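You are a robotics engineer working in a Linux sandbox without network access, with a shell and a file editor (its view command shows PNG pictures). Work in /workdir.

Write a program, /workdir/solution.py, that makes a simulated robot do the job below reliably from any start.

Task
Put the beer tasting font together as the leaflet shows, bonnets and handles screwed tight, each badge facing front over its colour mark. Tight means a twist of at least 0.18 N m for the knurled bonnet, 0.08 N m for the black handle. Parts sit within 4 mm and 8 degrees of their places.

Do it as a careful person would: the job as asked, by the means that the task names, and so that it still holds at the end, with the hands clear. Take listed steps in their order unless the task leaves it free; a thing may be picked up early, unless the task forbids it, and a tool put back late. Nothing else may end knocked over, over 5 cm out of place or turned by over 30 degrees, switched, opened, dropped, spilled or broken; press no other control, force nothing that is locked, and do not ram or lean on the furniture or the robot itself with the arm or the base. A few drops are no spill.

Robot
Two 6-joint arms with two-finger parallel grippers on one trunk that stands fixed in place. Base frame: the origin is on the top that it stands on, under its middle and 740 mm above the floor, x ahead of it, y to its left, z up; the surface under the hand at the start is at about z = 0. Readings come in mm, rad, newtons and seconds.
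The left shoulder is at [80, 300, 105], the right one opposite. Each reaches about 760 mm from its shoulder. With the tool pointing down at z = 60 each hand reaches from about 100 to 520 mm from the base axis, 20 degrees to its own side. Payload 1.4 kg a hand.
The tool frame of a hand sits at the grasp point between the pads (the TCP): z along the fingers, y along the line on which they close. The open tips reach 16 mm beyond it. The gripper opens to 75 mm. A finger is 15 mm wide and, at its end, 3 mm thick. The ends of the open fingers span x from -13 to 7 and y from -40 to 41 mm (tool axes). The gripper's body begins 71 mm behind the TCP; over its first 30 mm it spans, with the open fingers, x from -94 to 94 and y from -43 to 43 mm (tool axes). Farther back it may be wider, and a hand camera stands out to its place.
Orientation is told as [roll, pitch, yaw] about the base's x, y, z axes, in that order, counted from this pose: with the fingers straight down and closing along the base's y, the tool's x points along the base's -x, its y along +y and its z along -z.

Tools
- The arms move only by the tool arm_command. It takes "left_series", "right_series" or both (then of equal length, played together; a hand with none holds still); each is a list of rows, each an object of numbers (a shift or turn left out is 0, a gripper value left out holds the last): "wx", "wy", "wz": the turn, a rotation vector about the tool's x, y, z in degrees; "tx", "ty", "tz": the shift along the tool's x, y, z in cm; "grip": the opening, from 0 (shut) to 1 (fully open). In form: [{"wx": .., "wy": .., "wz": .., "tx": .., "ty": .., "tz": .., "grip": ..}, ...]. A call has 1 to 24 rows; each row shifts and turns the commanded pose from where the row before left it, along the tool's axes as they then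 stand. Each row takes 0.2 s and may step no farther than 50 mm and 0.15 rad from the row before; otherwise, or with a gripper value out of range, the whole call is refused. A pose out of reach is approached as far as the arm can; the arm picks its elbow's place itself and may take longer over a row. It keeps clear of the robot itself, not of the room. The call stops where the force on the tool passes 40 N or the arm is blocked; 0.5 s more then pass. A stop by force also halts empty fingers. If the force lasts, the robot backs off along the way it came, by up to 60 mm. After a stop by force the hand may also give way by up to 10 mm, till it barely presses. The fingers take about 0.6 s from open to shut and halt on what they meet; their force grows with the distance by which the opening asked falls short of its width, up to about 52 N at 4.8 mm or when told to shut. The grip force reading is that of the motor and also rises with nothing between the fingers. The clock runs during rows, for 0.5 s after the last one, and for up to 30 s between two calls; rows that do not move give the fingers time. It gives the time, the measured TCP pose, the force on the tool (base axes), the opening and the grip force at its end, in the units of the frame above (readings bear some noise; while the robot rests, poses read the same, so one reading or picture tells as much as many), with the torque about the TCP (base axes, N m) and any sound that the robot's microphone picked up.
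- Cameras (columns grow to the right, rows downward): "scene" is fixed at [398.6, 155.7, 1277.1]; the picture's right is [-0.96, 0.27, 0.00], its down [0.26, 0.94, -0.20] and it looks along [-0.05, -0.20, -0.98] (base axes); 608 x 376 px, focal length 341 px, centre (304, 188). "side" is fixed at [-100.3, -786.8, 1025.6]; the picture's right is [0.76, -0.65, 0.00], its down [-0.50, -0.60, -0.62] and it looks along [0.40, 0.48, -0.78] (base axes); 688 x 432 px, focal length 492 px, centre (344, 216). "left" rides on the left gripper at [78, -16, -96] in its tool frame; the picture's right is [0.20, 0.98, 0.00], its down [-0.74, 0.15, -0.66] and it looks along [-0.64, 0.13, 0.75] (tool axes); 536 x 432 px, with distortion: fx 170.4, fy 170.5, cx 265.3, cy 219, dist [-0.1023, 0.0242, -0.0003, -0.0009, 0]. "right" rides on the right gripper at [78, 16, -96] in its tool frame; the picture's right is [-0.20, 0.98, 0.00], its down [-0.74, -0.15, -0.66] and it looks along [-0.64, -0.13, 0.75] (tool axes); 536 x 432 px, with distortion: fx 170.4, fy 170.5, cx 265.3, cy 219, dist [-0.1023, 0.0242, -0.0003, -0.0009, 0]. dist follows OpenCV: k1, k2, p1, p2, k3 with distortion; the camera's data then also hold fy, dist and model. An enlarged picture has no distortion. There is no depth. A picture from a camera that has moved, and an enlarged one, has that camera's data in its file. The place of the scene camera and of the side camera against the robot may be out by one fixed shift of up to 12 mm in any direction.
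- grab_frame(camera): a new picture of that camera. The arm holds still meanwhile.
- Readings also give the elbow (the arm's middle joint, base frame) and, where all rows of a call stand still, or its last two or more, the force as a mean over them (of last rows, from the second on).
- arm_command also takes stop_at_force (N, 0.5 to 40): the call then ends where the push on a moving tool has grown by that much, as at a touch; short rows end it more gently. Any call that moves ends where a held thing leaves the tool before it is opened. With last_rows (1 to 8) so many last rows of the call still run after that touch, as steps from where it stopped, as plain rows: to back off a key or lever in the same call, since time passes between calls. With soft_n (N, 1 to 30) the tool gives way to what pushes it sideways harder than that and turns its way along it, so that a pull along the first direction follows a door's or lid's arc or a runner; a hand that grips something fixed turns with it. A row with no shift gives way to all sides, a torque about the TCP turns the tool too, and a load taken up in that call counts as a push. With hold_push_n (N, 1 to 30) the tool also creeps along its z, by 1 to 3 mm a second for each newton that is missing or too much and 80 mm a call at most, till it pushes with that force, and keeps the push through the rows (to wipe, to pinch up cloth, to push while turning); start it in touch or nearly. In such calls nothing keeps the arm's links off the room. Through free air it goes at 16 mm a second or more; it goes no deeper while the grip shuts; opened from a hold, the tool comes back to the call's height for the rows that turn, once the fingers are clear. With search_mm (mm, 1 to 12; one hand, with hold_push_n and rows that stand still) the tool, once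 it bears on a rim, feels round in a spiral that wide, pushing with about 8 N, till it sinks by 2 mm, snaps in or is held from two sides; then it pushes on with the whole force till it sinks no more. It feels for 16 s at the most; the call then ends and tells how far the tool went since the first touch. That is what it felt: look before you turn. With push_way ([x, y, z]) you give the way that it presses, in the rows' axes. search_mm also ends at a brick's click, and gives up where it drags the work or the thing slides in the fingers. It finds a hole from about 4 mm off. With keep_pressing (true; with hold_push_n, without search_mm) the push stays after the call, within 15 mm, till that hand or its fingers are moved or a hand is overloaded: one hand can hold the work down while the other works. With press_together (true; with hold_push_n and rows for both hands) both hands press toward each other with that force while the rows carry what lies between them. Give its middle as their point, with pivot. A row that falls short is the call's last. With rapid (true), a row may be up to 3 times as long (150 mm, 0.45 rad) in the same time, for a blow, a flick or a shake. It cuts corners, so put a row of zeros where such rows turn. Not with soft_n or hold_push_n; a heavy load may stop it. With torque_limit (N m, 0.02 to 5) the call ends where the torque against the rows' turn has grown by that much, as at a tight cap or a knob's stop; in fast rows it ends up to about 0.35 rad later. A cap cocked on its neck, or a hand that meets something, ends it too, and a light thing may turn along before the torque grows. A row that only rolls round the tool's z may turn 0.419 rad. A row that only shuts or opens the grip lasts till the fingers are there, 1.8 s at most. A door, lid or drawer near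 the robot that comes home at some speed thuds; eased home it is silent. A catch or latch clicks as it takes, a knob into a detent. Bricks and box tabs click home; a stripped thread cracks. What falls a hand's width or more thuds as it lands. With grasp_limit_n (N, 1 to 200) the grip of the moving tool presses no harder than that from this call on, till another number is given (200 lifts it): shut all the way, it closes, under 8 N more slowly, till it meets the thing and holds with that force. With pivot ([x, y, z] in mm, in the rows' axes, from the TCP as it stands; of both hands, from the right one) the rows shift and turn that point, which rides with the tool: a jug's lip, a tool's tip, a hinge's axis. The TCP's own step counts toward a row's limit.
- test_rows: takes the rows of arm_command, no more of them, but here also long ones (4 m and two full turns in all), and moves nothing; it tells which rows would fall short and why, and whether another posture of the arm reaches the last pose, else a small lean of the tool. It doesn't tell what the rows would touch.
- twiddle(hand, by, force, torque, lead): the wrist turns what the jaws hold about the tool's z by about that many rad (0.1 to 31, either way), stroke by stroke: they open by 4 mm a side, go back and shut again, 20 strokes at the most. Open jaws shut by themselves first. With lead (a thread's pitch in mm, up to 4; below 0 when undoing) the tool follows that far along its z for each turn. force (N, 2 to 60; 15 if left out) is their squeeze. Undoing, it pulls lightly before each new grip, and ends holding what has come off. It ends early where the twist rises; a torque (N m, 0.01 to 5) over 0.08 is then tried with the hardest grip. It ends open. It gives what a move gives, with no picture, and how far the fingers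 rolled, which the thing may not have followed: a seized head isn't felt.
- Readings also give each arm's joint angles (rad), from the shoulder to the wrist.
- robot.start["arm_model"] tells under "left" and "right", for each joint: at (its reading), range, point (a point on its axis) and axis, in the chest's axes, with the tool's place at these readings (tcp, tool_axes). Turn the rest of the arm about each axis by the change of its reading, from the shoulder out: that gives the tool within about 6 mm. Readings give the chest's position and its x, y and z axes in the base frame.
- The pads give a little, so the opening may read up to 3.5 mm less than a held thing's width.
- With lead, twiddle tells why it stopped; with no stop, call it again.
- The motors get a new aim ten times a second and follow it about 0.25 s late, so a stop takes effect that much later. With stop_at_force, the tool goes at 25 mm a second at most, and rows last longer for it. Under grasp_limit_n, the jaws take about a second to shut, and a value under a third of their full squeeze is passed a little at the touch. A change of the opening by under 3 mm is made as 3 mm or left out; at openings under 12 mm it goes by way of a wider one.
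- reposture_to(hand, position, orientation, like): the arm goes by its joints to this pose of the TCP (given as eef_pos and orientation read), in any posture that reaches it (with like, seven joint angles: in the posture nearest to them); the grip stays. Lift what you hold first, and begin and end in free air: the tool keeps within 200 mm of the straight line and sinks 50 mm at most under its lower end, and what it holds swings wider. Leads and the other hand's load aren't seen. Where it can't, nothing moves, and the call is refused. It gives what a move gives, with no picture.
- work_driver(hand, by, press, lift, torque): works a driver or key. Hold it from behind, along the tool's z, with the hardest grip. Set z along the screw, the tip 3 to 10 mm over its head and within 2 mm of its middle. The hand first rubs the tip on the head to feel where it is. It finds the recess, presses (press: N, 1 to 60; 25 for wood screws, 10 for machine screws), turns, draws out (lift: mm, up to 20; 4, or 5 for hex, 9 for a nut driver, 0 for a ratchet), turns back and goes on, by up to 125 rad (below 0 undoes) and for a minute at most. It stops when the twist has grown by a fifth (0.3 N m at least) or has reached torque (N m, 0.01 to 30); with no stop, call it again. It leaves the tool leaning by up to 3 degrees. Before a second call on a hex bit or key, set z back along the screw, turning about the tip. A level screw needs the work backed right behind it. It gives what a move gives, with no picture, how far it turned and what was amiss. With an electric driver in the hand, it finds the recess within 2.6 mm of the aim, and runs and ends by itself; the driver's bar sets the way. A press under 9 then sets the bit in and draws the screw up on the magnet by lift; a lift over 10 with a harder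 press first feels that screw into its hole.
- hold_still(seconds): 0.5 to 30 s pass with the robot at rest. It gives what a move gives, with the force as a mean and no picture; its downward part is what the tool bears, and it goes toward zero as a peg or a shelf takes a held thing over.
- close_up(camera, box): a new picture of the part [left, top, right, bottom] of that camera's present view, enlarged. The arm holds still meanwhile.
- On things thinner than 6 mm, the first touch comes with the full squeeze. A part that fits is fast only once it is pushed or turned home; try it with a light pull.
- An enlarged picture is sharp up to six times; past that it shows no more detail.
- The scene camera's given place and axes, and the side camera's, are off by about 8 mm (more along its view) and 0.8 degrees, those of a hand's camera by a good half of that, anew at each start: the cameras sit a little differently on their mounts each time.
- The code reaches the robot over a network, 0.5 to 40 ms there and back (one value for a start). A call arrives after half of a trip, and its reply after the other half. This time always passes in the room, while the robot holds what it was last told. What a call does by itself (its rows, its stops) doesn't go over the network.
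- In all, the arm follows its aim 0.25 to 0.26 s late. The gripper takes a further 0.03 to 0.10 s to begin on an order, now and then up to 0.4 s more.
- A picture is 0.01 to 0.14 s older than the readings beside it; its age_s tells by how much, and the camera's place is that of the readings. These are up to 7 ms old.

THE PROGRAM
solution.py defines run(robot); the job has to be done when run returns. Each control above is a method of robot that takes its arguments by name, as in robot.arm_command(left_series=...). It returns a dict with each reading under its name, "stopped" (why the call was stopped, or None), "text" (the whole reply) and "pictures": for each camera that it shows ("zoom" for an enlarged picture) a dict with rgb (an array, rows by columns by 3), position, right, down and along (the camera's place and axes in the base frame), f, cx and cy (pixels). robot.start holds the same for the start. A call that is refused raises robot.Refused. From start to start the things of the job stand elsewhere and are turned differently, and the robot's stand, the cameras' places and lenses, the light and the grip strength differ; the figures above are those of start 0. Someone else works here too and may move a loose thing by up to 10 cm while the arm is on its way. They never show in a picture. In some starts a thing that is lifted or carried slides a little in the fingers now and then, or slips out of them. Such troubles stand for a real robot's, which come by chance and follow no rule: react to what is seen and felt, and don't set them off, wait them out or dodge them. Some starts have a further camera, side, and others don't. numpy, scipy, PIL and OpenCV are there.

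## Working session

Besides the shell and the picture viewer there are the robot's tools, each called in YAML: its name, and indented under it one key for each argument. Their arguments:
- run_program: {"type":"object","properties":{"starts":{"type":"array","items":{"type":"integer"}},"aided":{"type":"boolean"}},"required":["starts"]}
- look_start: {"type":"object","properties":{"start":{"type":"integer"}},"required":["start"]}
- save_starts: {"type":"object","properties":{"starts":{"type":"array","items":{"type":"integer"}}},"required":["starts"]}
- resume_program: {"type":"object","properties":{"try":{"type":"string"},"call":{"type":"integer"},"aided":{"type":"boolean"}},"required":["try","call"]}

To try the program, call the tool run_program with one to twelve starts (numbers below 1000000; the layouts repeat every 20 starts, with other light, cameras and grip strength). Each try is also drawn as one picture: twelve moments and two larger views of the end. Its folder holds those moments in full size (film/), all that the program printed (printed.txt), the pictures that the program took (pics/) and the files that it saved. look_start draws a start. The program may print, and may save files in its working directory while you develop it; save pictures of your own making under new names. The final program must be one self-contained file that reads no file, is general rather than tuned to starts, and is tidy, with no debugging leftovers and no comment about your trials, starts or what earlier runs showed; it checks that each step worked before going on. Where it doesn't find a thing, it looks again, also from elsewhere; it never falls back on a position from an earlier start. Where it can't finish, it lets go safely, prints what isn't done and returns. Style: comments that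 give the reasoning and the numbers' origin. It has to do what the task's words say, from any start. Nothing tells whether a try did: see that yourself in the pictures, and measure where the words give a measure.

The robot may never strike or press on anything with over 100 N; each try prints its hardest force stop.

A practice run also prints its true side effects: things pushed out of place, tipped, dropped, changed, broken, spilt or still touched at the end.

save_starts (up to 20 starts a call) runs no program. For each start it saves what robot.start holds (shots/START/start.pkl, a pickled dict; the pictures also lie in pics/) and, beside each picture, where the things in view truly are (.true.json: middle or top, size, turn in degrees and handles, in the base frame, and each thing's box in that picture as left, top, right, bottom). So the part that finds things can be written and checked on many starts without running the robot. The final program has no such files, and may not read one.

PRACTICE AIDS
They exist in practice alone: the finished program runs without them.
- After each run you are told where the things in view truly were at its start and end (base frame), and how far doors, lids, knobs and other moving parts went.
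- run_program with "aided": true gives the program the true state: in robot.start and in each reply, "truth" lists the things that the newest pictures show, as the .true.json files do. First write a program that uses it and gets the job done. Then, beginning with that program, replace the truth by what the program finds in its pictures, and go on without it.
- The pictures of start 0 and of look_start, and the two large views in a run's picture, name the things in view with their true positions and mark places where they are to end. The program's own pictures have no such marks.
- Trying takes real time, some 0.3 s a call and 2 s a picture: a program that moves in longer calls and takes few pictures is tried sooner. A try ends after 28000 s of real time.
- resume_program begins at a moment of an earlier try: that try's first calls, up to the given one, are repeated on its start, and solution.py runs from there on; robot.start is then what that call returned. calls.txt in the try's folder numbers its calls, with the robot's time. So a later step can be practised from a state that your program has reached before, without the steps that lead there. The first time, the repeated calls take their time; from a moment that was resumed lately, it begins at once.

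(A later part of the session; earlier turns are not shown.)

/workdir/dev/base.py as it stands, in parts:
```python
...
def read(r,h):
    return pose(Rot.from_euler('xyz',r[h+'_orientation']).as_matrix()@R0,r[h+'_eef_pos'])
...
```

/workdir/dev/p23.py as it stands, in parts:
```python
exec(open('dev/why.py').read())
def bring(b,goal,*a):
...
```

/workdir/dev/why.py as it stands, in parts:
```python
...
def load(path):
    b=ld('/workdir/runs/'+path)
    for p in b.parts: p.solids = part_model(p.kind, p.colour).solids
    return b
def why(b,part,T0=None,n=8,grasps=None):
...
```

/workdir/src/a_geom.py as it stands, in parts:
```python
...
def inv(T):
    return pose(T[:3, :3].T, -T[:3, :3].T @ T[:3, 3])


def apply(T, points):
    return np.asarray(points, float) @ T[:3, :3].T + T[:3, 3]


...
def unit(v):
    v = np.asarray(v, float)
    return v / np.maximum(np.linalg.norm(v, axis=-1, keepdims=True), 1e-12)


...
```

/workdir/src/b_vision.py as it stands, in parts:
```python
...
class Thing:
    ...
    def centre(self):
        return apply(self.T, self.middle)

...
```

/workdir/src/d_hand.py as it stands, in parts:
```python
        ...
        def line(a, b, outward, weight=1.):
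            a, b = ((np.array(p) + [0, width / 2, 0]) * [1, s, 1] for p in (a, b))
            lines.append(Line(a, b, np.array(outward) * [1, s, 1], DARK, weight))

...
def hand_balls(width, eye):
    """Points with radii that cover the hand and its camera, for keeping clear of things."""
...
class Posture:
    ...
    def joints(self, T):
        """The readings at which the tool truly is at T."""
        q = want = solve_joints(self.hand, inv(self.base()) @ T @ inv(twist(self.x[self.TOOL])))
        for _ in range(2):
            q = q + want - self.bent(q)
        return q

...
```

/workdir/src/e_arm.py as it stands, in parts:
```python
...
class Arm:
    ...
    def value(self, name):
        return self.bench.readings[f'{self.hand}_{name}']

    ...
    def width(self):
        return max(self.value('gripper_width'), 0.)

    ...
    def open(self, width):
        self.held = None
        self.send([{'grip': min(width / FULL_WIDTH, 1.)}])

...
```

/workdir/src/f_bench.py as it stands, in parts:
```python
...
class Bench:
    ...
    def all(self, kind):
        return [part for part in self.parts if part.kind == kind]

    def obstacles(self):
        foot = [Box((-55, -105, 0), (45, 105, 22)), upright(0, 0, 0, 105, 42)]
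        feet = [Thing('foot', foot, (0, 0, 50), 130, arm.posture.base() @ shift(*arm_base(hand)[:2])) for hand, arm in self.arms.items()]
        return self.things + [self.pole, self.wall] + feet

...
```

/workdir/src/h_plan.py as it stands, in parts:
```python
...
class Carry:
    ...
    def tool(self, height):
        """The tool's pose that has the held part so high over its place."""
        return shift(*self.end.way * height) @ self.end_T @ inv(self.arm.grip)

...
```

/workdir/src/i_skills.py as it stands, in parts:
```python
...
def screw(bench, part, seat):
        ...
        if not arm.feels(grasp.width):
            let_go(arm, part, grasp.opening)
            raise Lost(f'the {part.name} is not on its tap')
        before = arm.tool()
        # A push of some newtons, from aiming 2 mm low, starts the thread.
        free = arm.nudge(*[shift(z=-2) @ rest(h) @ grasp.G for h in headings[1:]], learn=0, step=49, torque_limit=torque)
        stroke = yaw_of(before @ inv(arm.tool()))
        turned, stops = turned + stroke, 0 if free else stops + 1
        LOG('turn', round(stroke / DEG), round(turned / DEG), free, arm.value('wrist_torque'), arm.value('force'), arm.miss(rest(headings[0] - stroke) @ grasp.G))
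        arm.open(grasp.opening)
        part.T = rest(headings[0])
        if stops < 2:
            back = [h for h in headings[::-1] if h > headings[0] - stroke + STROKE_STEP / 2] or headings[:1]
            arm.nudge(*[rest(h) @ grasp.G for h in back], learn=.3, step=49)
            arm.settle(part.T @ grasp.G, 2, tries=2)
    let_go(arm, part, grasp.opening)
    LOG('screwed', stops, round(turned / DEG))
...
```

```bash
cd /workdir && for r in 80 81 84 86 87 91 92 93 94 95 97 99; do echo "== $r"; grep -E "TROUBLE|REFUSED|screwed [01]|Error|slid |stopped stopped.*(left the|blocked)|rub |dab |carry .*\[.*\].*\[" runs/045_start$r/log.txt | sed -E 's/ +/ /g; s/\[ /[/g; s/TROUBLE //; s/(carry [a-z ]+)\[[^]]*\] ([0-9.]+) \[[^]]*\]/\1\2 c/' | awk '/rub/{r++;next}/dab/{d++;next}{if(r){printf "(rub x%d dab x%d) ",r,d;r=0;d=0} printf "%s; ",substr($0,1,75)}END{if(r)printf "(rub x%d dab x%d)",r,d;print ""}'; grep -c "passed its limit" runs/045_start$r/log.txt; done | paste - - - 
```

```text
== 80	(rub x4 dab x0) [313] slid parts board -2 0.59; [353] slid parts board 6 0.48; [418] carry washer left 0.99 c 0; [634] slid parts board -76 0.35; [729] slid parts board 76 0.56; [729] the bonnet cannot be taken this way; [729] carry bonnet left 0.99 c 0; [777] slid parts board 1 0.41; [1231] slid handle board 3 0.48; [1268] slid handle board 4 0.42; 	0
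== 81	(rub x13 dab x1) [853] slid handle board -3 0.32; [1050] carry handle right 0.19 c 0.7; [1070] there is no free way for the right arm; [1070] there is no free way for the right arm; [1070] there is no free way for the right arm; [1095] the handle does not go in; [1098] carry handle right 0.88 c 1; [1114] there is no free way for the right arm; [1114] there is no free way for the right arm; [1114] there is no free way for the right arm; [1117] slid handle board -75 0.43; [1134] the handle does not go in; [1137] slid handle board 75 0.47; [1137] carry handle right 0.86 c 2; (rub x13 dab x0)	0
== 84	(rub x11 dab x0) [449] slid parts board 2 0.47; [575] slid parts board -5 0.54; [579] slid parts board 2 0.47; [692] slid parts board 3 0.36; [801] carry bonnet left 0.99 c 0; [834] slid parts board -3 0.54; [856] slid parts board 2 0.51; [962] carry handle right 0.98 c 2; [1139] the fingers missed the handle; [1142] slid handle board -2 0.53; [1142] carry handle right 0.94 c 1.8; [1294] carry handle right 0.39 c 2.8; (rub x13 dab x7) [1399] the handle is not where it was put; (rub x2 dab x0) [1469] the handle is not where it was; [1580] slid handle board 2 0.46; (rub x12 dab x0)	0
== 86	[409] slid parts board -28 0.51; [414] the fingers missed the washer; [417] slid parts board 27 0.58; [437] slid parts board -36 0.57; [468] the washer is not where it was; [477] slid parts board 36 0.57; [645] the bonnet is not where it was; [769] carry bonnet left 0.99 c 0; (rub x1 dab x0) [1340] carry red badge right 0.7 c 0; [1368] slid handle board 3 0.4; (rub x1 dab x0)	0
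== 87	(rub x1 dab x0) [445] carry washer left 0.99 c 0; [757] carry bonnet left 0.99 c 0; [761] the bonnet is not where it was; (rub x1 dab x0) [1097] carry handle left 0.97 c 1.8; [1106] the handle cannot be taken this way; [1106] carry handle left 0.64 c 1; [1117] slid handle board 3 0.29; (rub x6 dab x0)	0
== 91	[193] stopped stopped in row 4 (right hand): the held thing left the tool; ; [193] the grid slipped out of the fingers; [193] the grid slipped out of the fingers; [553] slid parts board -1 0.4; (rub x18 dab x0) [1342] carry red badge right 0.4 c 0.1; (rub x11 dab x0)	0
== 92	[590] slid parts board -4 0.59; 	0
== 93	[284] slid parts board 3 0.57; [865] slid handle board 4 0.29; [1069] carry handle right 0.8 c 2.8; [1094] the fingers missed the handle; [1097] carry handle right 0.53 c 2.8; [1121] the fingers missed the handle; [1124] carry handle right 0.49 c 2.8; [1148] the fingers missed the handle; [1151] carry handle right 0.5 c 2.8; [1175] the fingers missed the handle; [1178] carry handle right 0.47 c 2.8; [1202] the fingers missed the handle; [1331] the yellow badge is not where it was; (rub x14 dab x0)	41
== 94	[121] the tray is not where it was; (rub x2 dab x0) [682] slid parts board -37 0.41; [689] the fingers missed the bonnet; [698] slid parts board 36 0.56; [826] slid parts board -3 0.23; [1123] carry handle right 0.91 c 2; (rub x6 dab x0)	0
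== 95	[554] the bonnet is not where it was; [1129] carry handle right 0.83 c 1; [1146] stopped stopped in row 3 (right hand): the held thing left the tool;; [1146] the handle slipped out of the fingers; [1222] carry handle right 0.9 c 0.7; (rub x3 dab x0)	0
== 97	[109] carry tray left 0.98 c 0.09; [331] slid parts board 4 0.59; [644] slid parts board 2 0.36; [1062] carry handle right 0.82 c 1; [1077] stopped stopped in row 3 (right hand): the held thing left the tool;; [1077] the handle slipped out of the fingers; [1082] carry handle right 0.95 c 2.8; (rub x4 dab x0) [1288] slid handle board 3 0.42; 	0
== 99	(rub x2 dab x0) [494] slid parts board -2 0.53; [884] slid parts board -1 0.53; (rub x13 dab x13) [1221] the handle does not go in; [1307] carry handle right 0.98 c 2.6; (rub x14 dab x13) [1570] the yellow badge does not go in; (rub x16 dab x10) [1711] the red badge is not where it was; [1737] slid handle board -74 0.45; (rub x1 dab x0)	0
```

```bash
cd /workdir && cat > dev/p24.py <<'E'
exec(open('dev/why.py').read())
b=load('045_start93/ck1069.pkl');arm=b.arms['right']
L={n:r for n,k,kw,r in pickle.load(open('/workdir/runs/045_start93/calls.pkl','rb'))}
print(b.font.T[:3,3],[ (p.centre().round(),p.T[:3,2].round(2)) for p in b.all('handle')])
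for n in (1071,1074,1077,1079,1085,1091):
    b.readings=L[n];things=b.obstacles()
    gaps,lev=arm.gaps([arm.joints()],arm.width(),things);k=things.index(b.font)+2;j=gaps[k,0].argmin()
    balls=hand_balls(arm.width(),tuple(arm.mount[:3,3]))
    F,tq=np.array(arm.value('force')),np.array(arm.value('wrist_torque'))*1000
    r=np.cross(F,tq)/(F@F);T=arm.tool()
    print(n,arm.width(),'gap',gaps[k,0,j].round(1),balls[j] if j<len(balls) else j,'tcp in font',apply(inv(b.font.T),T[:3,3]).round(),'pt',apply(inv(b.font.T)@T,balls[min(j,len(balls)-1),:3]).round(),'line(tool)',(r@T[:3,:3]).round(),(unit(F)@T[:3,:3]).round(2))
E
python dev/p24.py; ls runs/045_start93/film runs/045_start93/pics | head -30; ./vf 045_start93 1.0 243 245
```

```text
[457.09 -48.32   0.  ] [(array([366.,  45., 262.]), array([0., 0., 1.])), (array([ 396., -221.,   12.]), array([ 1.  , -0.06,  0.06])), (array([367., -50., 262.]), array([0., 0., 1.]))]
1071 54.2 gap 19.3 [-43.48  41.79 -30.     0.  ] tcp in font [ -46. -176.  115.] pt [ -46. -132.  166.] line(tool) [ 28. -22. -69.] [-0.78 -0.62 -0.12]
1074 54.1 gap 9.0 [-82.91  42.11 -60.     0.  ] tcp in font [ -40. -172.   72.] pt [ -35. -129.  174.] line(tool) [-109.   50.    3.] [-0.07 -0.09 -0.99]
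1077 54.1 gap 8.4 [-82.91  42.11 -60.     0.  ] tcp in font [ -38. -172.   70.] pt [ -35. -129.  172.] line(tool) [-99.  46. -25.] [ 0.15 -0.2  -0.97]
1079 54.1 gap 7.4 [-82.91  42.11 -60.     0.  ] tcp in font [ -36. -171.   66.] pt [ -34. -129.  168.] line(tool) [-97.  38. -31.] [ 0.28 -0.06 -0.96]
1085 54.4 gap 8.2 [-88.  24. -67.   8.] tcp in font [ -28. -164.   66.] pt [ -33. -147.  178.] line(tool) [-41.  21.   4.] [ 0.09  0.34 -0.94]
1091 54.2 gap 3.0 [-88.  24. -67.   8.] tcp in font [ -24. -152.   67.] pt [ -33. -139.  179.] line(tool) [-10.  19.  13.] [-0.51  0.29 -0.81]
runs/045_start93/film:
00_0s.png
01_70s.png
02_162s.png
03_249s.png
04_369s.png
05_533s.png
06_831s.png
07_1033s.png
08_1272s.png
09_1567s.png
10_2162s.png
11_2424s.png

runs/045_start93/pics:
000_left.json
000_left.png
000_right.json
000_right.png
000_scene.json
000_scene.png
000_side.json
000_side.png
007_scene.json
007_scene.png
008_zoom.json
008_zoom.png
009_zoom.json
009_zoom.png
010_zoom.json
```

View /tmp/a.png

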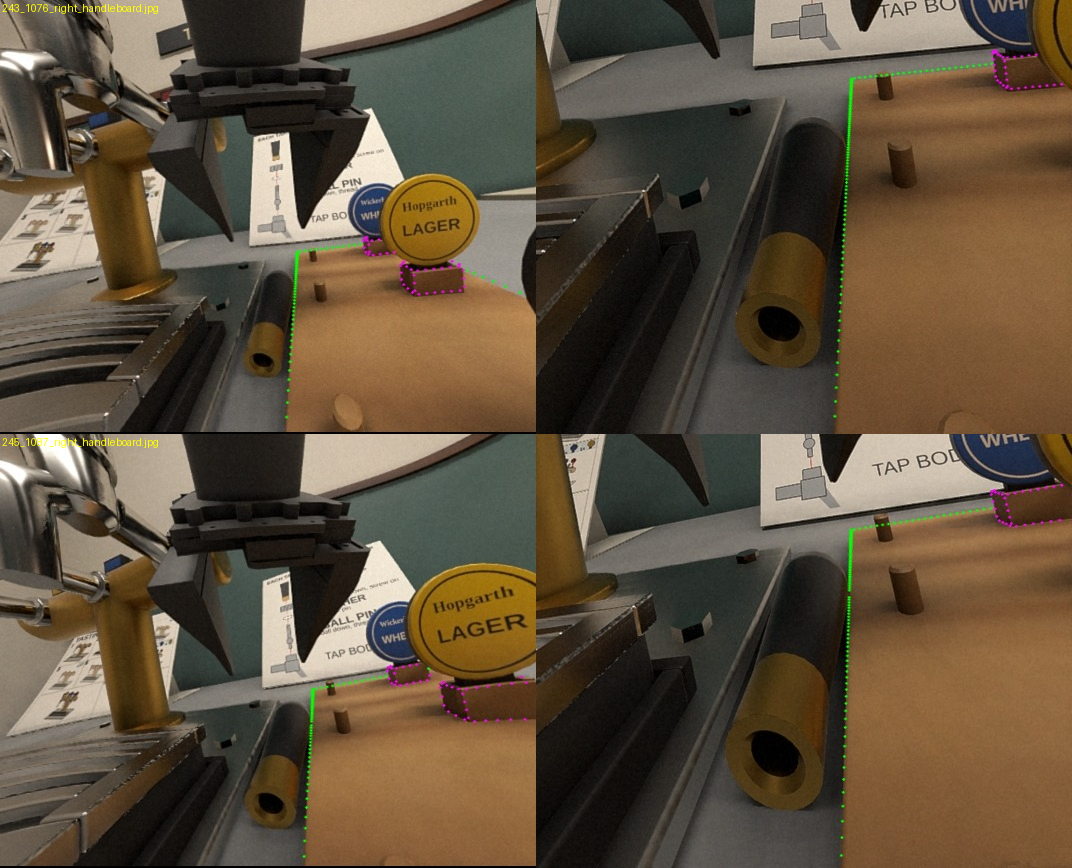

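```bash
cd /workdir; ls; wc -l src/*; cat mk; ls dev | head -100
```

```text
__pycache__
dev
lg
lt
mk
par
pics
runs
shots
solution.py
src
start0
v
vf
vz
   185 src/a_geom.py
   457 src/b_vision.py
    88 src/c_models.py
   141 src/d_hand.py
   337 src/e_arm.py
   139 src/f_bench.py
   167 src/g_find.py
   268 src/g_hunt.py
   136 src/h_plan.py
   277 src/i_skills.py
   313 src/j_job.py
  2508 total
#!/bin/sh
cd /workdir; cat src/*.py dev/harness.py "$@" > solution.py; python -m py_compile solution.py
ba.py
ba4.pkl
base.py
coll.py
cropf.py
e1.py
e10.py
e11.py
e12.py
e13.py
e14.py
e15.py
e16.py
e17.py
e18.py
e19.py
e2.py
e20.py
e21.py
e3.py
e4.py
e5.py
e6.py
e7.py
e8.py
e9.py
ed.py
eng.py
fit.py
fix1.pkl
font1.pkl
font2.pkl
font3.pkl
fontm.py
good045.py
harness.py
lay.py
m0.pkl
mounts.pkl
off.py
p1.py
p10.py
p11.py
p12.py
p13.py
p14.py
p15.py
p16.py
p17.py
p18.py
p19.py
p2.py
p20.py
p21.py
p22.py
p23.py
p24.py
p3.py
p4.py
p5.py
p6.py
p7.py
p8.py
p9.py
pm.py
pre.py
pre2.py
raw.pkl
rep.py
t1.py
t10.py
t11.py
t12.py
t13.py
t14.py
t15.py
t16.py
t17.py
t18.py
t19.py
t2.py
t20.py
t21.py
t22.py
t23.py
t3.py
t30.py
t4.py
t5.py
t6.py
t7.py
t8.py
t9.py
util.py
views.pkl
why.py
x.py
```

```bash
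cd /workdir; cat src/e_arm.py
```

```text
# ======================================================================== the arms

class Arm:
    """One arm with its camera. Poses given to it and by it are true poses in the world, which
    is the base frame as it is tied to the font."""

    def __init__(self, bench, hand):
        self.bench, self.hand, self.posture = bench, hand, Posture(hand, bench.doubts)
        self.command = self.reading()
        self.lens = Picture(bench.robot.start['pictures'][hand])
        self.mount = inv(self.reading()) @ self.lens.C
        self.held, self.grip, self.held_width, self.drift = None, None, 0., np.zeros(6)

    # -------------------------------------------------------------------- readings
    def value(self, name):
        return self.bench.readings[f'{self.hand}_{name}']

    def reading(self):
        R = Rotation.from_euler('xyz', self.value('orientation')).as_matrix()
        return pose(R, self.value('eef_pos')) @ FINGERS_DOWN

    def joints(self):
        return solve_joints(self.hand, self.reading())

    def tool(self):
        return self.posture.tool(self.joints())

    def width(self):
        return max(self.value('gripper_width'), 0.)

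    def body(self, margin=2.):
        """The hand, and the arm's links, as things that hide others or are in their way."""
        points = apply(self.posture.base(), chain(self.hand, self.joints())[0])
        points[0, 2] = 0
        links = [Rod(a, b, 42 + margin, weight=0) for a, b in zip(points[:4], points[1:5])]
        links += [Ball(p, 52 + margin, weight=0) for p in points[1:5]]
        eye = self.mount[:3, 3]
        camera = [Ball(eye + [14, 0, -17], 21, weight=0), Rod(eye + [7, 0, -15], (-13, 0, -122), 8, weight=0)]
        return [Thing('hand', hand_solids(self.width(), margin) + camera, (0, 0, -90), 150, self.tool()),
                Thing('arm', links, points[2], 480, np.eye(4))]

    # -------------------------------------------------------------------- moving
    def send(self, rows, **options):
        """Returns whether all rows ran. Otherwise the command goes on from where the tool is."""
        robot, done = self.bench.robot, True
        for k in range(0, len(rows), 24):
            try:
                self.bench.readings = robot.arm_command(**{self.hand + '_series': rows[k:k + 24]}, **options)
                done = not self.bench.readings['stopped']
            except robot.Refused as why:
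                LOG('REFUSED', why)
                done = False
            if not done:
                break
        distance, angle = apart(self.command, self.reading())
        done = done and distance < 25 and angle < .2
        if not done:
            self.command = self.reading()
        if self.held:
            self.held.T = self.tool() @ self.grip
            if not self.feels(self.held_width):
                part, self.held = self.held, None
                raise Lost(f'the {part.name} slipped out of the fingers')
        return done

    def feels(self, width):
        """Whether the shut fingers hold something that wide; the pads give by up to 3.5 mm."""
        return max(width - 4, width / 3) < self.width() < width + 3

    def follow(self, commands, step=45., opening=None, **options):
        """Straight from command to command, in rows of at most step mm and step / 330 rad."""
        rows = []
        for goal in commands:
            distance, angle = apart(self.command, goal)
            count = max(1, math.ceil(max(distance, angle * 330) / step))
            for left in range(count, 0, -1):
                ahead = between(self.command, goal, 1 / left)
                x = untwist(inv(self.command) @ ahead) * ([.1] * 3 + [1 / DEG] * 3)
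                rows.append(dict(zip(('tx', 'ty', 'tz', 'wx', 'wy', 'wz'), x.tolist())))
                self.command = ahead
        if opening is not None:
            rows[0]['grip'] = min(opening / FULL_WIDTH, 1.)
        return self.send(rows, **options)

    def command_for(self, T):
        return chain(self.hand, self.posture.joints(T))[2]

    def glide(self, *poses, **options):
        return self.follow([self.command_for(T) for T in poses], **options)

    def nudge(self, *poses, learn=.6, step=8., pressing=(0, 0, 0), **options):
        """A short, exact move. The soft joints rest up to 15 mm off their aim, and wander by about
        one, so a share of each miss is learnt and allowed for in the next move; but not a miss
        along the line on which the hand is pressing."""
        goals = [self.command_for(T) for T in poses]
        done = self.follow([goal @ twist(self.drift) for goal in goals], step, **options)
        miss, line = untwist(inv(self.reading()) @ goals[-1]), np.r_[pressing @ self.tool()[:3, :3], 0, 0, 0]
        most = np.repeat((14, .03), 3)
        self.drift = (self.drift + learn * (miss - miss @ line * line)).clip(-most, most)
        return done

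    def miss(self, T, point=PAD_CORNER):
        """By how much a point of the tool misses the place that it has at T."""
        return apply(self.tool(), point) - apply(T, point)

    def settle(self, T, within=.5, point=PAD_CORNER, tries=8):
        """Nudges till the point is so near its place sideways; height is half as critical."""
        for _ in range(tries):
            if np.linalg.norm(self.miss(T, point) * [1, 1, .5]) < within:
                break
            self.nudge(T)

    def open(self, width):
        self.held = None
        self.send([{'grip': min(width / FULL_WIDTH, 1.)}])

    def close(self, force):
        self.send([{'grip': 0.}, {}, {}], grasp_limit_n=force)

    # -------------------------------------------------------------------- planning
    def gaps(self, joints, width, things, load=None):
        """Gaps (mm) by obstacle, by set of joint readings and by point of the hand. The obstacles
        are the table, the arm itself and the things; load is a held part. Also returns each
        point's distance from the fingertips."""
        balls = hand_balls(width, tuple(self.mount[:3, 3]))
        levers = np.hypot(*(balls[:, :3] - PAD_CORNER)[:, ::2].T)
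        kept = np.r_[balls[:-5, 3] + 30, 45, 22, 12, 12, 12]
        if load:
            outline = part_outline(load)
            kept = np.r_[kept, outline[:, 3]]
            balls = np.vstack([balls, np.column_stack([apply(self.grip, outline[:, :3]), outline[:, 3]])])
        base, points, own = self.posture.base(), [], []
        for q in joints:
            links, _, T = chain(self.hand, self.posture.bent(q))
            forearm = links[2] + np.outer((.4, .7, 1), links[3] - links[2])
            hand = apply(T @ twist(self.posture.x[Posture.TOOL]), balls[:, :3])
            points.append(apply(base, np.vstack([hand, forearm])))
            # The robot keeps the camera's lens 45 mm, and the hand 30 mm, off its own foot and upper link.
            rods = [Rod(links[0] * [1, 1, 0], links[0] + 40 * Z, 47), Rod(links[1], links[2], 42)]
            own.append(min((rod.distance(hand) - kept).min() for rod in rods))
        levers = np.r_[levers, np.zeros(len(balls) - len(levers)), [200] * 3]
        radii, points = np.tile(np.r_[balls[:, 3], [55] * 3], len(joints)), np.concatenate(points)
        gaps = np.full((len(things) + 2, len(points)), 99.)
        gaps[0], gaps[1] = points[:, 2] - radii, np.repeat(own, len(levers))
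        for row, thing in zip(gaps[2:], things):
            near = np.flatnonzero(np.linalg.norm(points - thing.centre(), axis=1) - radii < thing.radius + 35)
            if len(near):
                row[near] = thing.distance(points[near]) - radii[near]
        return gaps.reshape(len(gaps), len(joints), -1), levers

    def ease(self, poses, width, *ignore):
        """How well the arm can take these poses for fine work: from 0 (barely) to 1, or below 0.
        The fingertips are placed to half a millimetre, the far parts of the hand to a centimetre."""
        joints = []
        for T in poses:
            joints.append(self.posture.joints(T))
            if joint_room(joints[-1]) < .04:
                return -1.
        gaps, levers = self.gaps(joints, width, [t for t in self.bench.obstacles() if t not in ignore])
        room = (min(map(joint_room, joints)) - .04) / .2
        return min(room, (gaps / (.5 + np.minimum(.1 * levers, 12))).min() - .4, 1.)

    def in_the_way(self):
        return [t for t in self.bench.obstacles() if t is not self.held] + self.bench.other(self).body(margin=35)

    def clearances(self, joints, width, things):
        """Room (mm) for travelling, by set of joint readings and by obstacle, beyond a margin
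        that grows from the fingertips to 8 mm. Unknown loose parts are up to 76 mm high, so the
        table counts as 60 mm higher; the rest is in the room that a route keeps."""
        gaps, levers = self.gaps(joints, width, things, self.held)
        gaps[0] -= 60
        return (gaps - np.minimum(.15 * levers, 8)).min(2).T

    def detour(self, start, goal, boldness, random):
        """Random joint readings beside the straight way: drawn in rather than raised, for a
        part that slips out should not fall far, nor onto the font."""
        shares = random.uniform(-.15, 1.15, 3)[[0, 1, 1, 1, 2, 2]]
        T = chain(self.hand, start + (goal - start) * shares + random.normal(0, .1 + .4 * boldness, 6) * [1, 0, 0, 1, 1, 1])[2]
        top = max(chain(self.hand, q)[2][2, 3] for q in (start, goal))
        T[:3, 3] += (arm_base(self.hand) - T[:3, 3]) * random.uniform(-.1, .6)
        T[2, 3] = random.uniform(100, top + 60 + 300 * boldness)
        return solve_joints(self.hand, T).clip(*(JOINT_RANGE + [.08, -.08]).T)

    def route(self, goal, width, spare):
        """Joint readings to pass on the way to goal with so many mm to spare, or None. If the
        straight way is not free, random branches grow from both ends till two meet, and the
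        detour is then cut and pulled short."""
        start, random, things = self.joints(), np.random.default_rng(0), self.in_the_way()
        ends = self.clearances([start, goal], width, things)
        # The way may come as near to a thing as its ends do, but only near those ends.
        slack, most = np.full(ends.shape[1], 1.), np.full(ends.shape[1], spare)
        slack[0], most[1] = 8, 2

        def free(a, b):
            way = joint_steps(a, b, 20)[::-1]
            from_ends = np.abs(way[:, None] - [start, goal]).max(2, keepdims=True)
            needed = np.minimum((ends - slack + 2.5 * spare * from_ends).min(1), most)
            return all((self.clearances(way[k::5], width, things) > needed[k::5]).all() for k in range(min(5, len(way))))

        def nearest(branches, q):
            return min(branches, key=lambda branch: np.linalg.norm((branch[-1] - q) * JOINT_LEVERS))

        trees, way = ([[start]], [[goal]]), [start, goal] if free(start, goal) else None
        for attempt in range(1000):
            if way:
                break
            side, aim = attempt % 2, self.detour(start, goal, min(attempt / 600, 1), random)
            branch = nearest(trees[side], aim)
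            via = branch[-1] + (aim - branch[-1]) * random.choice((.15, .4, 1))
            if free(branch[-1], via):
                trees[side].append(branch + [via])
                other = nearest(trees[1 - side], via)
                if free(via, other[-1]):
                    way = (branch + [via] + other[::-1])[::1 - 2 * side]
        if not way:
            return None
        stops = [0]
        while stops[-1] < len(way) - 1:
            stops.append(next(k for k in range(len(way) - 1, 0, -1) if k == stops[-1] + 1 or free(way[stops[-1]], way[k])))
        way = [way[k] for k in stops]
        for share, k in itertools.product((.6, .4, .25), range(1, len(way) - 1)):
            via = way[k] + share * ((way[k - 1] + way[k + 1]) / 2 - way[k])
            if free(way[k - 1], via) and free(via, way[k + 1]):
                way[k] = via
        return way[1:]

    def travel(self, T, opening=None):
        """To T along a free way. In joint space no point of the way is out of reach. The arm
        trails its aim by a row or so, and would cut corners without a pause at each."""
        goal, self.drift = self.posture.joints(T), np.zeros(6)
        for _ in range(3):
            routes = (self.route(goal, max(self.width(), opening or 0), spare) for spare in (20, 10, 4))
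            stops = next(filter(None, routes), None)
            if stops is None:
                raise Failed(f'there is no free way for the {self.hand} arm')
            way = np.vstack([[a, *joint_steps(a, b, 40)] for a, b in zip([self.joints()] + stops, stops)])
            if self.follow([chain(self.hand, q)[2] for q in way[1:]], step=49, opening=opening):
                return
        raise Failed(f'the {self.hand} arm is stopped on its way')

    # -------------------------------------------------------------------- seeing
    def pictures(self, *regions, wide=True):
        """The wide picture, and an enlarged one of each region (centre, radius)."""
        C, robot = self.tool() @ self.mount, self.bench.robot
        self.lens.C = C
        shots = [robot.grab_frame(camera=self.hand)['pictures'][self.hand]] if wide else []
        shots += [robot.close_up(camera=self.hand, box=zoom_box(self.lens, *region))['pictures']['zoom'] for region in regions]
        return [Picture(shot, C) for shot in shots]

    def in_view(self, part, T, tool):
        """The share of a part at T that no other thing hides from the camera."""
        eye = apply(tool, self.mount[:3, 3])
        sights = apply(T, part_outline(part)[:, :3]) - eye
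        others = [thing for thing in self.bench.things if thing.kind and math.dist(thing.T[:2, 3], T[:2, 3]) > 10 and thing is not part]
        return 1 - np.mean(np.any([thing.hides(eye, sights) for thing in others], 0))

    def expect(self, thing):
        """How the twist by which this hand misjudges a thing goes with the errors of arms and
        boards, and that twist's covariance."""
        rate, board = np.zeros((6, 72)), thing.board or thing
        if thing is not self.held:
            rate[:, Doubts.SLOTS[self.hand]] = -adjoint(inv(thing.T)) @ self.posture.move_to(self.joints())
        if board.name in Doubts.SLOTS:
            rate[:, Doubts.SLOTS[board.name]] = adjoint(inv(thing.T) @ board.T)
        return rate, rate @ self.bench.doubts.cov @ rate.T + thing.doubt + spread([.2] * 3, [.001] * 3)

    def match(self, thing, pictures, **effort):
        """Fits a thing in this hand's pictures."""
        prior, C = self.expect(thing)[1], self.tool() @ self.mount
        for picture in pictures:
            picture.C = C
        return search([(p, thing.solids) for p in pictures], thing.T, prior, self.bench.blockers(thing), **effort)

    def second_look(self, thing, pictures, fit):
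        """Tries whether a big thing's fit is a false one. Returns the one to go by."""
        bench = self.bench
        if thing is bench.font:
            # Its true fits score 0.6 or more; after a false one, the arm's errors are in doubt.
            kept = bench.doubts.cov
            bench.doubts.renew(self.hand, Posture.DOUBT / 4, keep=1.)
            other = self.match(thing, pictures, budget=15000, keep=6) if fit.score < .6 else fit
            if other.score > .55 and other.merit > 1.2 * fit.merit + 10:
                LOG('second look', round(fit.score, 2))
                return other
            bench.doubts.cov = kept
        elif bench.slide(thing, pictures, fit):
            return self.match(thing, pictures)
        return fit

    def sight(self, thing, pictures, least=.35, wary=False, **effort):
        """Fits a thing. If the share least of its edges is found, the misfit is shared out
        between the thing's pose and the arm's errors. Returns whether it was."""
        fit = self.match(thing, pictures, **effort)
        if thing.radius > 100 and (wary or fit.score < .6 and fit.hits > 40 and not thing.kind):
            fit = self.second_look(thing, pictures, fit)
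        (rate, prior), C = self.expect(thing), pictures[0].C
        self.bench.note(self.hand, thing, pictures, fit)
        if min(fit.score, fit.all_round) < least or fit.hits < 20:
            return False
        self.bench.learn(rate, prior, fit)
        self.bench.correct(thing, prior, fit)
        C = thing.T @ inv(fit.T) @ C
        for picture in pictures:
            picture.C = C
        if self.held:
            self.held.T = self.tool() @ self.grip
        return True


def joint_steps(a, b, step):
    """Joint readings from a (left out) to b that move the tool by about step mm each."""
    turn_rate = np.abs([b[0] - a[0], (b - a)[1:4].sum(), b[4] - a[4], b[5] - a[5]])
    count = max(np.linalg.norm((b - a) * JOINT_LEVERS), 320 * np.linalg.norm(turn_rate)) / step
    return np.linspace(a, b, math.ceil(count + 1e-9) + 1)[1:]


@functools.lru_cache(maxsize=None)
def part_outline(part):
    """Points with radii that cover a part."""
    if part.kind in ('tray', 'grid'):
        return np.array([(x, y, z, 0) for x in np.linspace(-135, 135, 19) for y in (-28, 0, 28) for z in (0, part.height)])
    if part.kind == 'badge':
        return np.array([(0, 25 * math.sin(a), 47 + 25 * math.cos(a), 4) for a in np.arange(12) * 30 * DEG] + [(0, 0, 8, 8)])
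    r = {'pin': 7, 'washer': 10.5, 'bonnet': 15.6, 'handle': 13}[part.kind]
    return np.array([(r * math.cos(a), r * math.sin(a), z, 0) for a in np.arange(8) * 45 * DEG
                     for z in np.linspace(0, part.height, part.height // 15 + 2)])


def zoom_box(lens, centre, radius):
    """The part of a camera's view that holds a ball; enlarging gains nothing beyond six times."""
    point = apply(inv(lens.C), centre)
    uv = lens.pixels(point + radius * np.vstack([across(unit(point)), -np.array(across(unit(point)))]))
    half = lens.size * np.clip((np.ptp(uv, axis=0) / lens.size).max(), 1 / 6, 1) / 2
    middle = np.clip(lens.pixels(point), half, lens.size - half)
    return [int(v) for v in np.r_[middle - half, middle + half].round()]
```

```bash
cd /workdir; cat src/i_skills.py
```

```text
# ======================================================================== picking and placing

def look_at_part(arm, part, least=.35, wary=False):
    unsure = math.sqrt(np.trace(arm.expect(part)[1][:3, :3]))
    pictures = arm.pictures((part.centre(), max(part.radius, 25) + 2 * unsure + 8))
    if part.kind in PATCHES or part.centre()[2] > 12:
        sight_marks(arm, part.centre(), pictures)
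    return arm.sight(part, pictures, least, wary)


def raised(arm, T, width, ignore, most):
    """T, raised by as much of most as the arm can do in comfort."""
    for lift in np.linspace(most, 0, 4):
        if lift == 0 or arm.ease([shift(z=lift) @ T], width, ignore) > .1:
            return shift(z=lift) @ T


def reach_for(arm, part, grasp, least=.35):
    """Brings the open fingers round a part, looking anew from afar, from near and from there:
    someone may move it at the last moment."""
    def tool():
        return part.T @ grasp.G

    def look(wary=False):
        if least:
            part.doubt = part.doubt + resting_doubt(part, part.T, 3) / 4
        if not look_at_part(arm, part, least, wary) and arm.in_view(part, part.T, arm.tool()) > .5:
            raise Lost(f'the {part.name} is not where it was')

    arm.bench.clear_for(arm)
    off = way_off(part, part.T, tool())
    arm.travel(raised(arm, off @ tool(), grasp.opening, part, 60), grasp.opening)
    look()
    if arm.ease([shift(z=3) @ tool(), off @ tool()], grasp.opening, part) < -.6:
        raise Failed(f'the {part.name} cannot be taken this way')
    arm.nudge(off @ tool(), step=25)
    look()
    if part.kind not in PATCHES:
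        # From over its middle, neither end of a long part is well in view.
        backs = [shift(*back * unit(tool()[:3, 0] * [1, 1, 0]) + 25 * Z) @ off @ tool() for back in (90, 70, 50, 30, 0)]
        for T in [T for T in backs if arm.ease([T], grasp.opening, part) > 0][:1]:
            arm.glide(T, step=25)
            look(wary=True)
            arm.nudge(off @ tool(), step=25)
    arm.settle(off @ tool(), 2.5)
    arm.nudge(tool(), step=10)
    look_at_part(arm, part, least)
    arm.settle(tool(), .8, tries=4)


def let_go(arm, part, opening):
    arm.open(opening)
    arm.nudge(way_off(part, part.T, arm.tool()) @ arm.tool(), learn=0, step=10)


def grip_doubt(part, grip, slide, swing):
    """The pads fix a part but for sliding and swinging between them; a disc held by its rim,
    or a handle by its round head, can also roll."""
    rolls = swing if part.kind in ('badge', 'handle') else 0
    carried = adjoint(inv(grip) @ shift(z=8))
    return carried @ spread(slide, .3, slide, max(rolls, .008), swing, max(rolls, .015)) @ carried.T


def respin(part, T):
    """Describes a part by T, another of the poses in which it looks the same."""
    carried = adjoint(inv(T) @ part.T)
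    part.T, part.doubt = T, carried @ part.doubt @ carried.T


def pick(carry):
    arm, grasp, part = carry.arm, carry.grasp, carry.start.part
    respin(part, carry.start_T)
    reach_for(arm, part, grasp)
    arm.close(grasp.force)
    if not arm.feels(grasp.width):
        let_go(arm, part, grasp.opening)
        raise Lost(f'the fingers missed the {part.name}')
    # Shutting has centred the part between the pads and squared it with them.
    arm.grip = twist(untwist(inv(arm.tool()) @ part.T @ grasp.G) * [1, 0, 1, 0, 1, 0]) @ inv(grasp.square.G)
    arm.held, arm.held_width, part.board = part, grasp.width, None
    part.doubt = grip_doubt(part, arm.grip, 1.5, .04)
    arm.follow([shift(z=carry.start.entry + 10) @ arm.command], step=8)
    arm.glide(raised(arm, arm.tool(), grasp.width, part, 60), step=25)
    look_in_hand(arm, arm.pictures((part.centre(), part.radius + 15), wide=part.kind not in PATCHES))


def look_in_hand(arm, pictures):
    """Finds how the part sits in the fingers. It may have slid at any time, and the long parts
    always swing a little. But the more poses are tried, the likelier one fits by chance against
    a busy background: so a slide has to find a tenth more of the edges, a big one a third more."""
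    part, known, options = arm.held, arm.held.doubt, []
    for slide, swing, share in ((.3, .006, 0), (1.5, .04, .1), (4, .15, .3))[part.kind not in PATCHES:]:
        part.doubt = known + grip_doubt(part, arm.grip, slide, swing)
        fit = arm.match(part, pictures)
        options.append((fit.merit - share * (fit.hits + 22), part.doubt))
    LOG('in hand', np.array([o[0] for o in options]))
    part.doubt = max(options, key=lambda option: option[0])[1]
    if not arm.sight(part, pictures, .35 if part.kind in PATCHES else .55):
        part.doubt = known + grip_doubt(part, arm.grip, 1.5, .04)


def place(carry, insist=True):
    """Brings the held part to its stop, lowers it till it sits, and lets go. If it does not
    go in, it is lifted again; or, without insist, let go where it stands."""
    arm, stop, part = carry.arm, carry.end, carry.end.part
    long, spot = part.kind not in PATCHES, carry.end_T[:3, 3] + stop.way * stop.entry
    arm.travel(carry.tool(46 + stop.entry) if long else raised(arm, carry.tool(stop.entry + 6), arm.held_width, part, 24))
    for gap in (7, 4):
        pictures = arm.pictures((spot, 150 if long else 65))
        sight_marks(arm, spot, pictures)
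        look_in_hand(arm, pictures)
        arm.nudge(carry.tool(stop.entry + gap))
        arm.settle(carry.tool(stop.entry + gap), .7, arm.grip[:3, 3], tries=5)
        LOG('over', part.T[:3, 3] - carry.end_T[:3, 3])
    if insist and np.linalg.norm(arm.miss(carry.tool(stop.entry + 4), arm.grip[:3, 3])) > 4:
        raise Failed(f'the {part.name} cannot be brought over its place')
    if not lower(carry) and insist and not long:
        arm.nudge(carry.tool(stop.entry + 6), learn=0)
        raise Failed(f'the {part.name} does not go in')
    for T in stop.then:
        arm.nudge(T @ inv(stop.T) @ carry.tool(0), learn=0, step=5)
        LOG('then', untwist(inv(T) @ part.T @ inv(carry.end_T) @ stop.T), arm.value('force'))
    let_go(arm, part, carry.grasp.opening)


# Where a hole is felt for: mm along the camera's line of sight, which is the less sure, and across.
FEELING = ((0, 0), (-2, 0), (2, 0), (-3.5, 0), (3.5, 0), (0, 1.5), (0, -1.5), (-2.5, 2.5), (2.5, 2.5),
           (2.5, -2.5), (-2.5, -2.5), (-5, 0), (5, 0))


def lower(carry):
    """Lowers the held part in steps of 6 mm, so that it presses with 6 N at most on a rim that
    it meets. There it is rubbed about, and then dabbed about, till it sinks on. A thread stops
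    the part that it takes; a part that has missed it sinks 5 mm deeper, and is lifted again.
    Returns whether the part sits."""
    arm, part, way = carry.arm, carry.end.part, carry.end.way
    sideways = unit(np.cross(way, part.centre() - apply(arm.tool(), arm.mount[:3, 3])))
    threaded = part.kind in THREADS and carry.end_T[2, 3] > TAP_TOP - 10
    for dab, aside in itertools.product((False, True), np.array(FEELING) @ [np.cross(sideways, way), sideways]):
        if dab or carry.height() < 0:
            above = shift(*aside) @ carry.tool(max(carry.height(), 1) + 5)
            arm.nudge(above, learn=.3, step=4)
            arm.settle(above, 1, arm.grip[:3, 3], tries=2)
        before = math.inf
        while carry.height() < before - 1 and (threaded or carry.height() > 1.5):
            before = carry.height()
            arm.nudge(shift(*aside) @ carry.tool(max(before - 6, -7 if threaded else -3)), learn=.5, step=4, pressing=way)
            LOG('down', np.round(aside, 1), part.T[:3, 3] - carry.end_T[:3, 3], arm.value('force'))
        if carry.height() < 3 and not (threaded and carry.height() < -2.7):
            return True
        if part.kind not in PATCHES:
            break
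        LOG('dab' if dab else 'rub', round(carry.height(), 1))
    return False


def poke(bench, part, paths, leading=False):
    """Leads the shut fingertips along the easiest of some paths (each with what speaks against
    it) in the font's axes, coming and going from above. The path is that of their foremost edge
    if leading, else that of their lowest. Each point comes with a shift by which the aim lies
    beyond it: the soft arm presses with 1 N per mm."""
    def tips(path, heading, tilt):
        points = [np.add(path[0][0], (-15, 0, 40)), np.add(path[0][0], (0, 0, 12)),
                  *(point for point, _ in path), np.add(path[-1][0], (-15, 0, 30))]
        ahead = leading * (13 * math.cos(tilt) * math.cos(heading) + 3.4 * abs(math.sin(heading)))
        return [bench.font.T @ cornered(point - ahead * X, heading, tilt) for point in points]

    ways = itertools.product(bench.arms.values(), paths, np.arange(-60, 61, 15) * DEG, np.arange(38, 57, 3) * DEG)
    options = [(arm.ease(tips(path, heading, tilt), 0, part, *bench.all('tray')) - .1 * abs(heading), cost, arm, path, heading, tilt)
               for arm, (path, cost), heading, tilt in ways]
    options = [option for option in options if option[0] > -.25]
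    if not options:
        raise Failed(f'no finger reaches the {part.name}')
    ease, cost, arm, path, heading, tilt = max(options, key=lambda option: option[0] - option[1])
    LOG('poke', arm.hand, ease, cost, heading, tilt)
    far, near, *touches, last = tips(path, heading, tilt)
    bench.clear_for(arm)
    arm.travel(far, 0)
    arm.sight(bench.font, arm.pictures((part.centre(), 150)))
    arm.nudge(near)
    arm.settle(near, 1.2, tries=2)
    for T, (_, beyond) in zip(touches, path):
        arm.nudge(shift(*bench.font.T[:3, :3] @ beyond) @ T, learn=.5 * (not any(beyond[:2])), step=4, pressing=unit(beyond))
        LOG('touch', arm.miss(T), arm.value('force'))
    arm.nudge(last, learn=0, step=12)
    return arm


def push_home(bench, part, z):
    """Pushes the tray, or the grid on it, by the middle of its front till it is at the fence."""
    front, home = min(apply(inv(bench.font.T), part.centre())[0], TRAY_X - 4) - 28, FENCE_X - 55.5
    path = [((x, 0, z), (beyond, 0, 0)) for x, beyond in ((front - 8, 0), (home, 8), (home - 14, 0))]
    return poke(bench, part, [(path, 0)], leading=True)


def drag_forward(bench, grid):
    """Drags a grid that rides on the tray's rim forward, and to and fro about its middle.
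    It is best pressed toward the end that is higher."""
    T = inv(bench.font.T) @ grid.T
    x, y, z = apply(T, (0, 0, grid.height))
    way = [((x - 14, y, z), -9)] + [((x - 23, aside, z), -9) for aside in (0, 5, -5, 0)] + [((x - 23, 0, z + 10), 0)]
    poke(bench, grid, [([(point + aside * Y, beyond * Z) for point, beyond in way], T[1, 2] * aside / 4) for aside in (0, -47, 47)])


def push_end(bench, part, side):
    """Pushes the tray or the grid by its left (1) or right (-1) end to the middle; if that end
    rides on a rail or on the tray's rim, it drops in. Its place lengthwise is the least sure, so
    the fingers come down well beyond the end if there is room."""
    tray, = bench.all('tray')
    x, y, _ = apply(inv(bench.font.T), part.centre())
    # The shut fingertips are 7 mm thick. At the grid's height they also meet the tray's end.
    out, flush = side * y + 138.5, 138.5 + (part is not tray) * side * apply(inv(bench.font.T), tray.centre())[1]
    push = (flush, 3 - (part is tray))
    ways = [([(max(out, flush) + spare, 0), push, push, (flush + 8, 0)], cost) for spare, cost in ((30, 0), (15, .3), (7, .6))]
    poke(bench, part, [([((x - 12, side * y, PLATE_TOP + 17), -side * beyond * Y) for y, beyond in way], cost) for way, cost in ways])


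# ======================================================================== screwing

# How far the part sinks in its three turns (mm), and the twist at which turning stops (N m).
# The twists are well over the 0.18 and 0.08 asked for, as the wrist reads them only to 0.1.
THREADS = {'bonnet': (4., .32), 'handle': (3., .22)}
STROKE_STEP = 8 * DEG


def best_stroke(bench, part):
    """The arm, the grasp and the headings, falling, for the longest free stroke round a part."""
    options, headings = [], np.arange(16, -17, -1) * STROKE_STEP
    for arm, grasp in itertools.product(bench.arms.values(), list_grasps(part.kind)):
        if grasp.cost < .4:
            tools = [flat(*part.T[:2, 3], heading, part.T[2, 3]) @ grasp.G for heading in headings]
            eases = [arm.ease([T, shift(z=-4) @ T], grasp.opening, part) for T in tools]
            for first in range(len(tools)):
                if eases[first] > 0 and arm.ease([way_off(part, part.T, tools[first]) @ tools[first]], grasp.opening, part) > 0:
                    options += [((last - first) * math.sqrt(min(eases[first:last + 1])) / (1 + grasp.cost), arm, grasp, headings[first:last + 1])
                                for last in range(first + 3, min(first + 13, len(tools))) if min(eases[first:last + 1]) > 0]
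    if not options:
        raise Failed(f'no arm can turn the {part.name}')
    return max(options, key=lambda option: option[0])[1:]


def screw(bench, part, seat):
    """Screws a part that rests on its thread down to seat, stroke by stroke, till two strokes
    running are stopped by the twist."""
    drop, torque = THREADS[part.kind]
    arm, grasp, headings = best_stroke(bench, part)
    LOG('stroke', arm.hand, headings[[0, -1]] / DEG, lean_of(grasp.G @ FINGERS_DOWN) / DEG)
    turned, stops = 0., 0

    def rest(heading):
        return flat(*seat[:2, 3], heading, seat[2, 3] + drop * max(1 - turned / (6 * math.pi), 0))

    bench.put(part, rest(headings[0]), spread(.3, .3, 1.5, .005, .005, .001))
    reach_for(arm, part, grasp, least=0)
    while stops < 2 and turned < 10 * math.pi:
        arm.close(38)
        if not arm.feels(grasp.width):
            let_go(arm, part, grasp.opening)
            raise Lost(f'the {part.name} is not on its tap')
        before = arm.tool()
        # A push of some newtons, from aiming 2 mm low, starts the thread.
        free = arm.nudge(*[shift(z=-2) @ rest(h) @ grasp.G for h in headings[1:]], learn=0, step=49, torque_limit=torque)
        stroke = yaw_of(before @ inv(arm.tool()))
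        turned, stops = turned + stroke, 0 if free else stops + 1
        LOG('turn', round(stroke / DEG), round(turned / DEG), free, arm.value('wrist_torque'), arm.value('force'), arm.miss(rest(headings[0] - stroke) @ grasp.G))
        arm.open(grasp.opening)
        part.T = rest(headings[0])
        if stops < 2:
            back = [h for h in headings[::-1] if h > headings[0] - stroke + STROKE_STEP / 2] or headings[:1]
            arm.nudge(*[rest(h) @ grasp.G for h in back], learn=.3, step=49)
            arm.settle(part.T @ grasp.G, 2, tries=2)
    let_go(arm, part, grasp.opening)
    LOG('screwed', stops, round(turned / DEG))
    if stops < 2:
        raise Failed(f'the {part.name} does not get tight')
```

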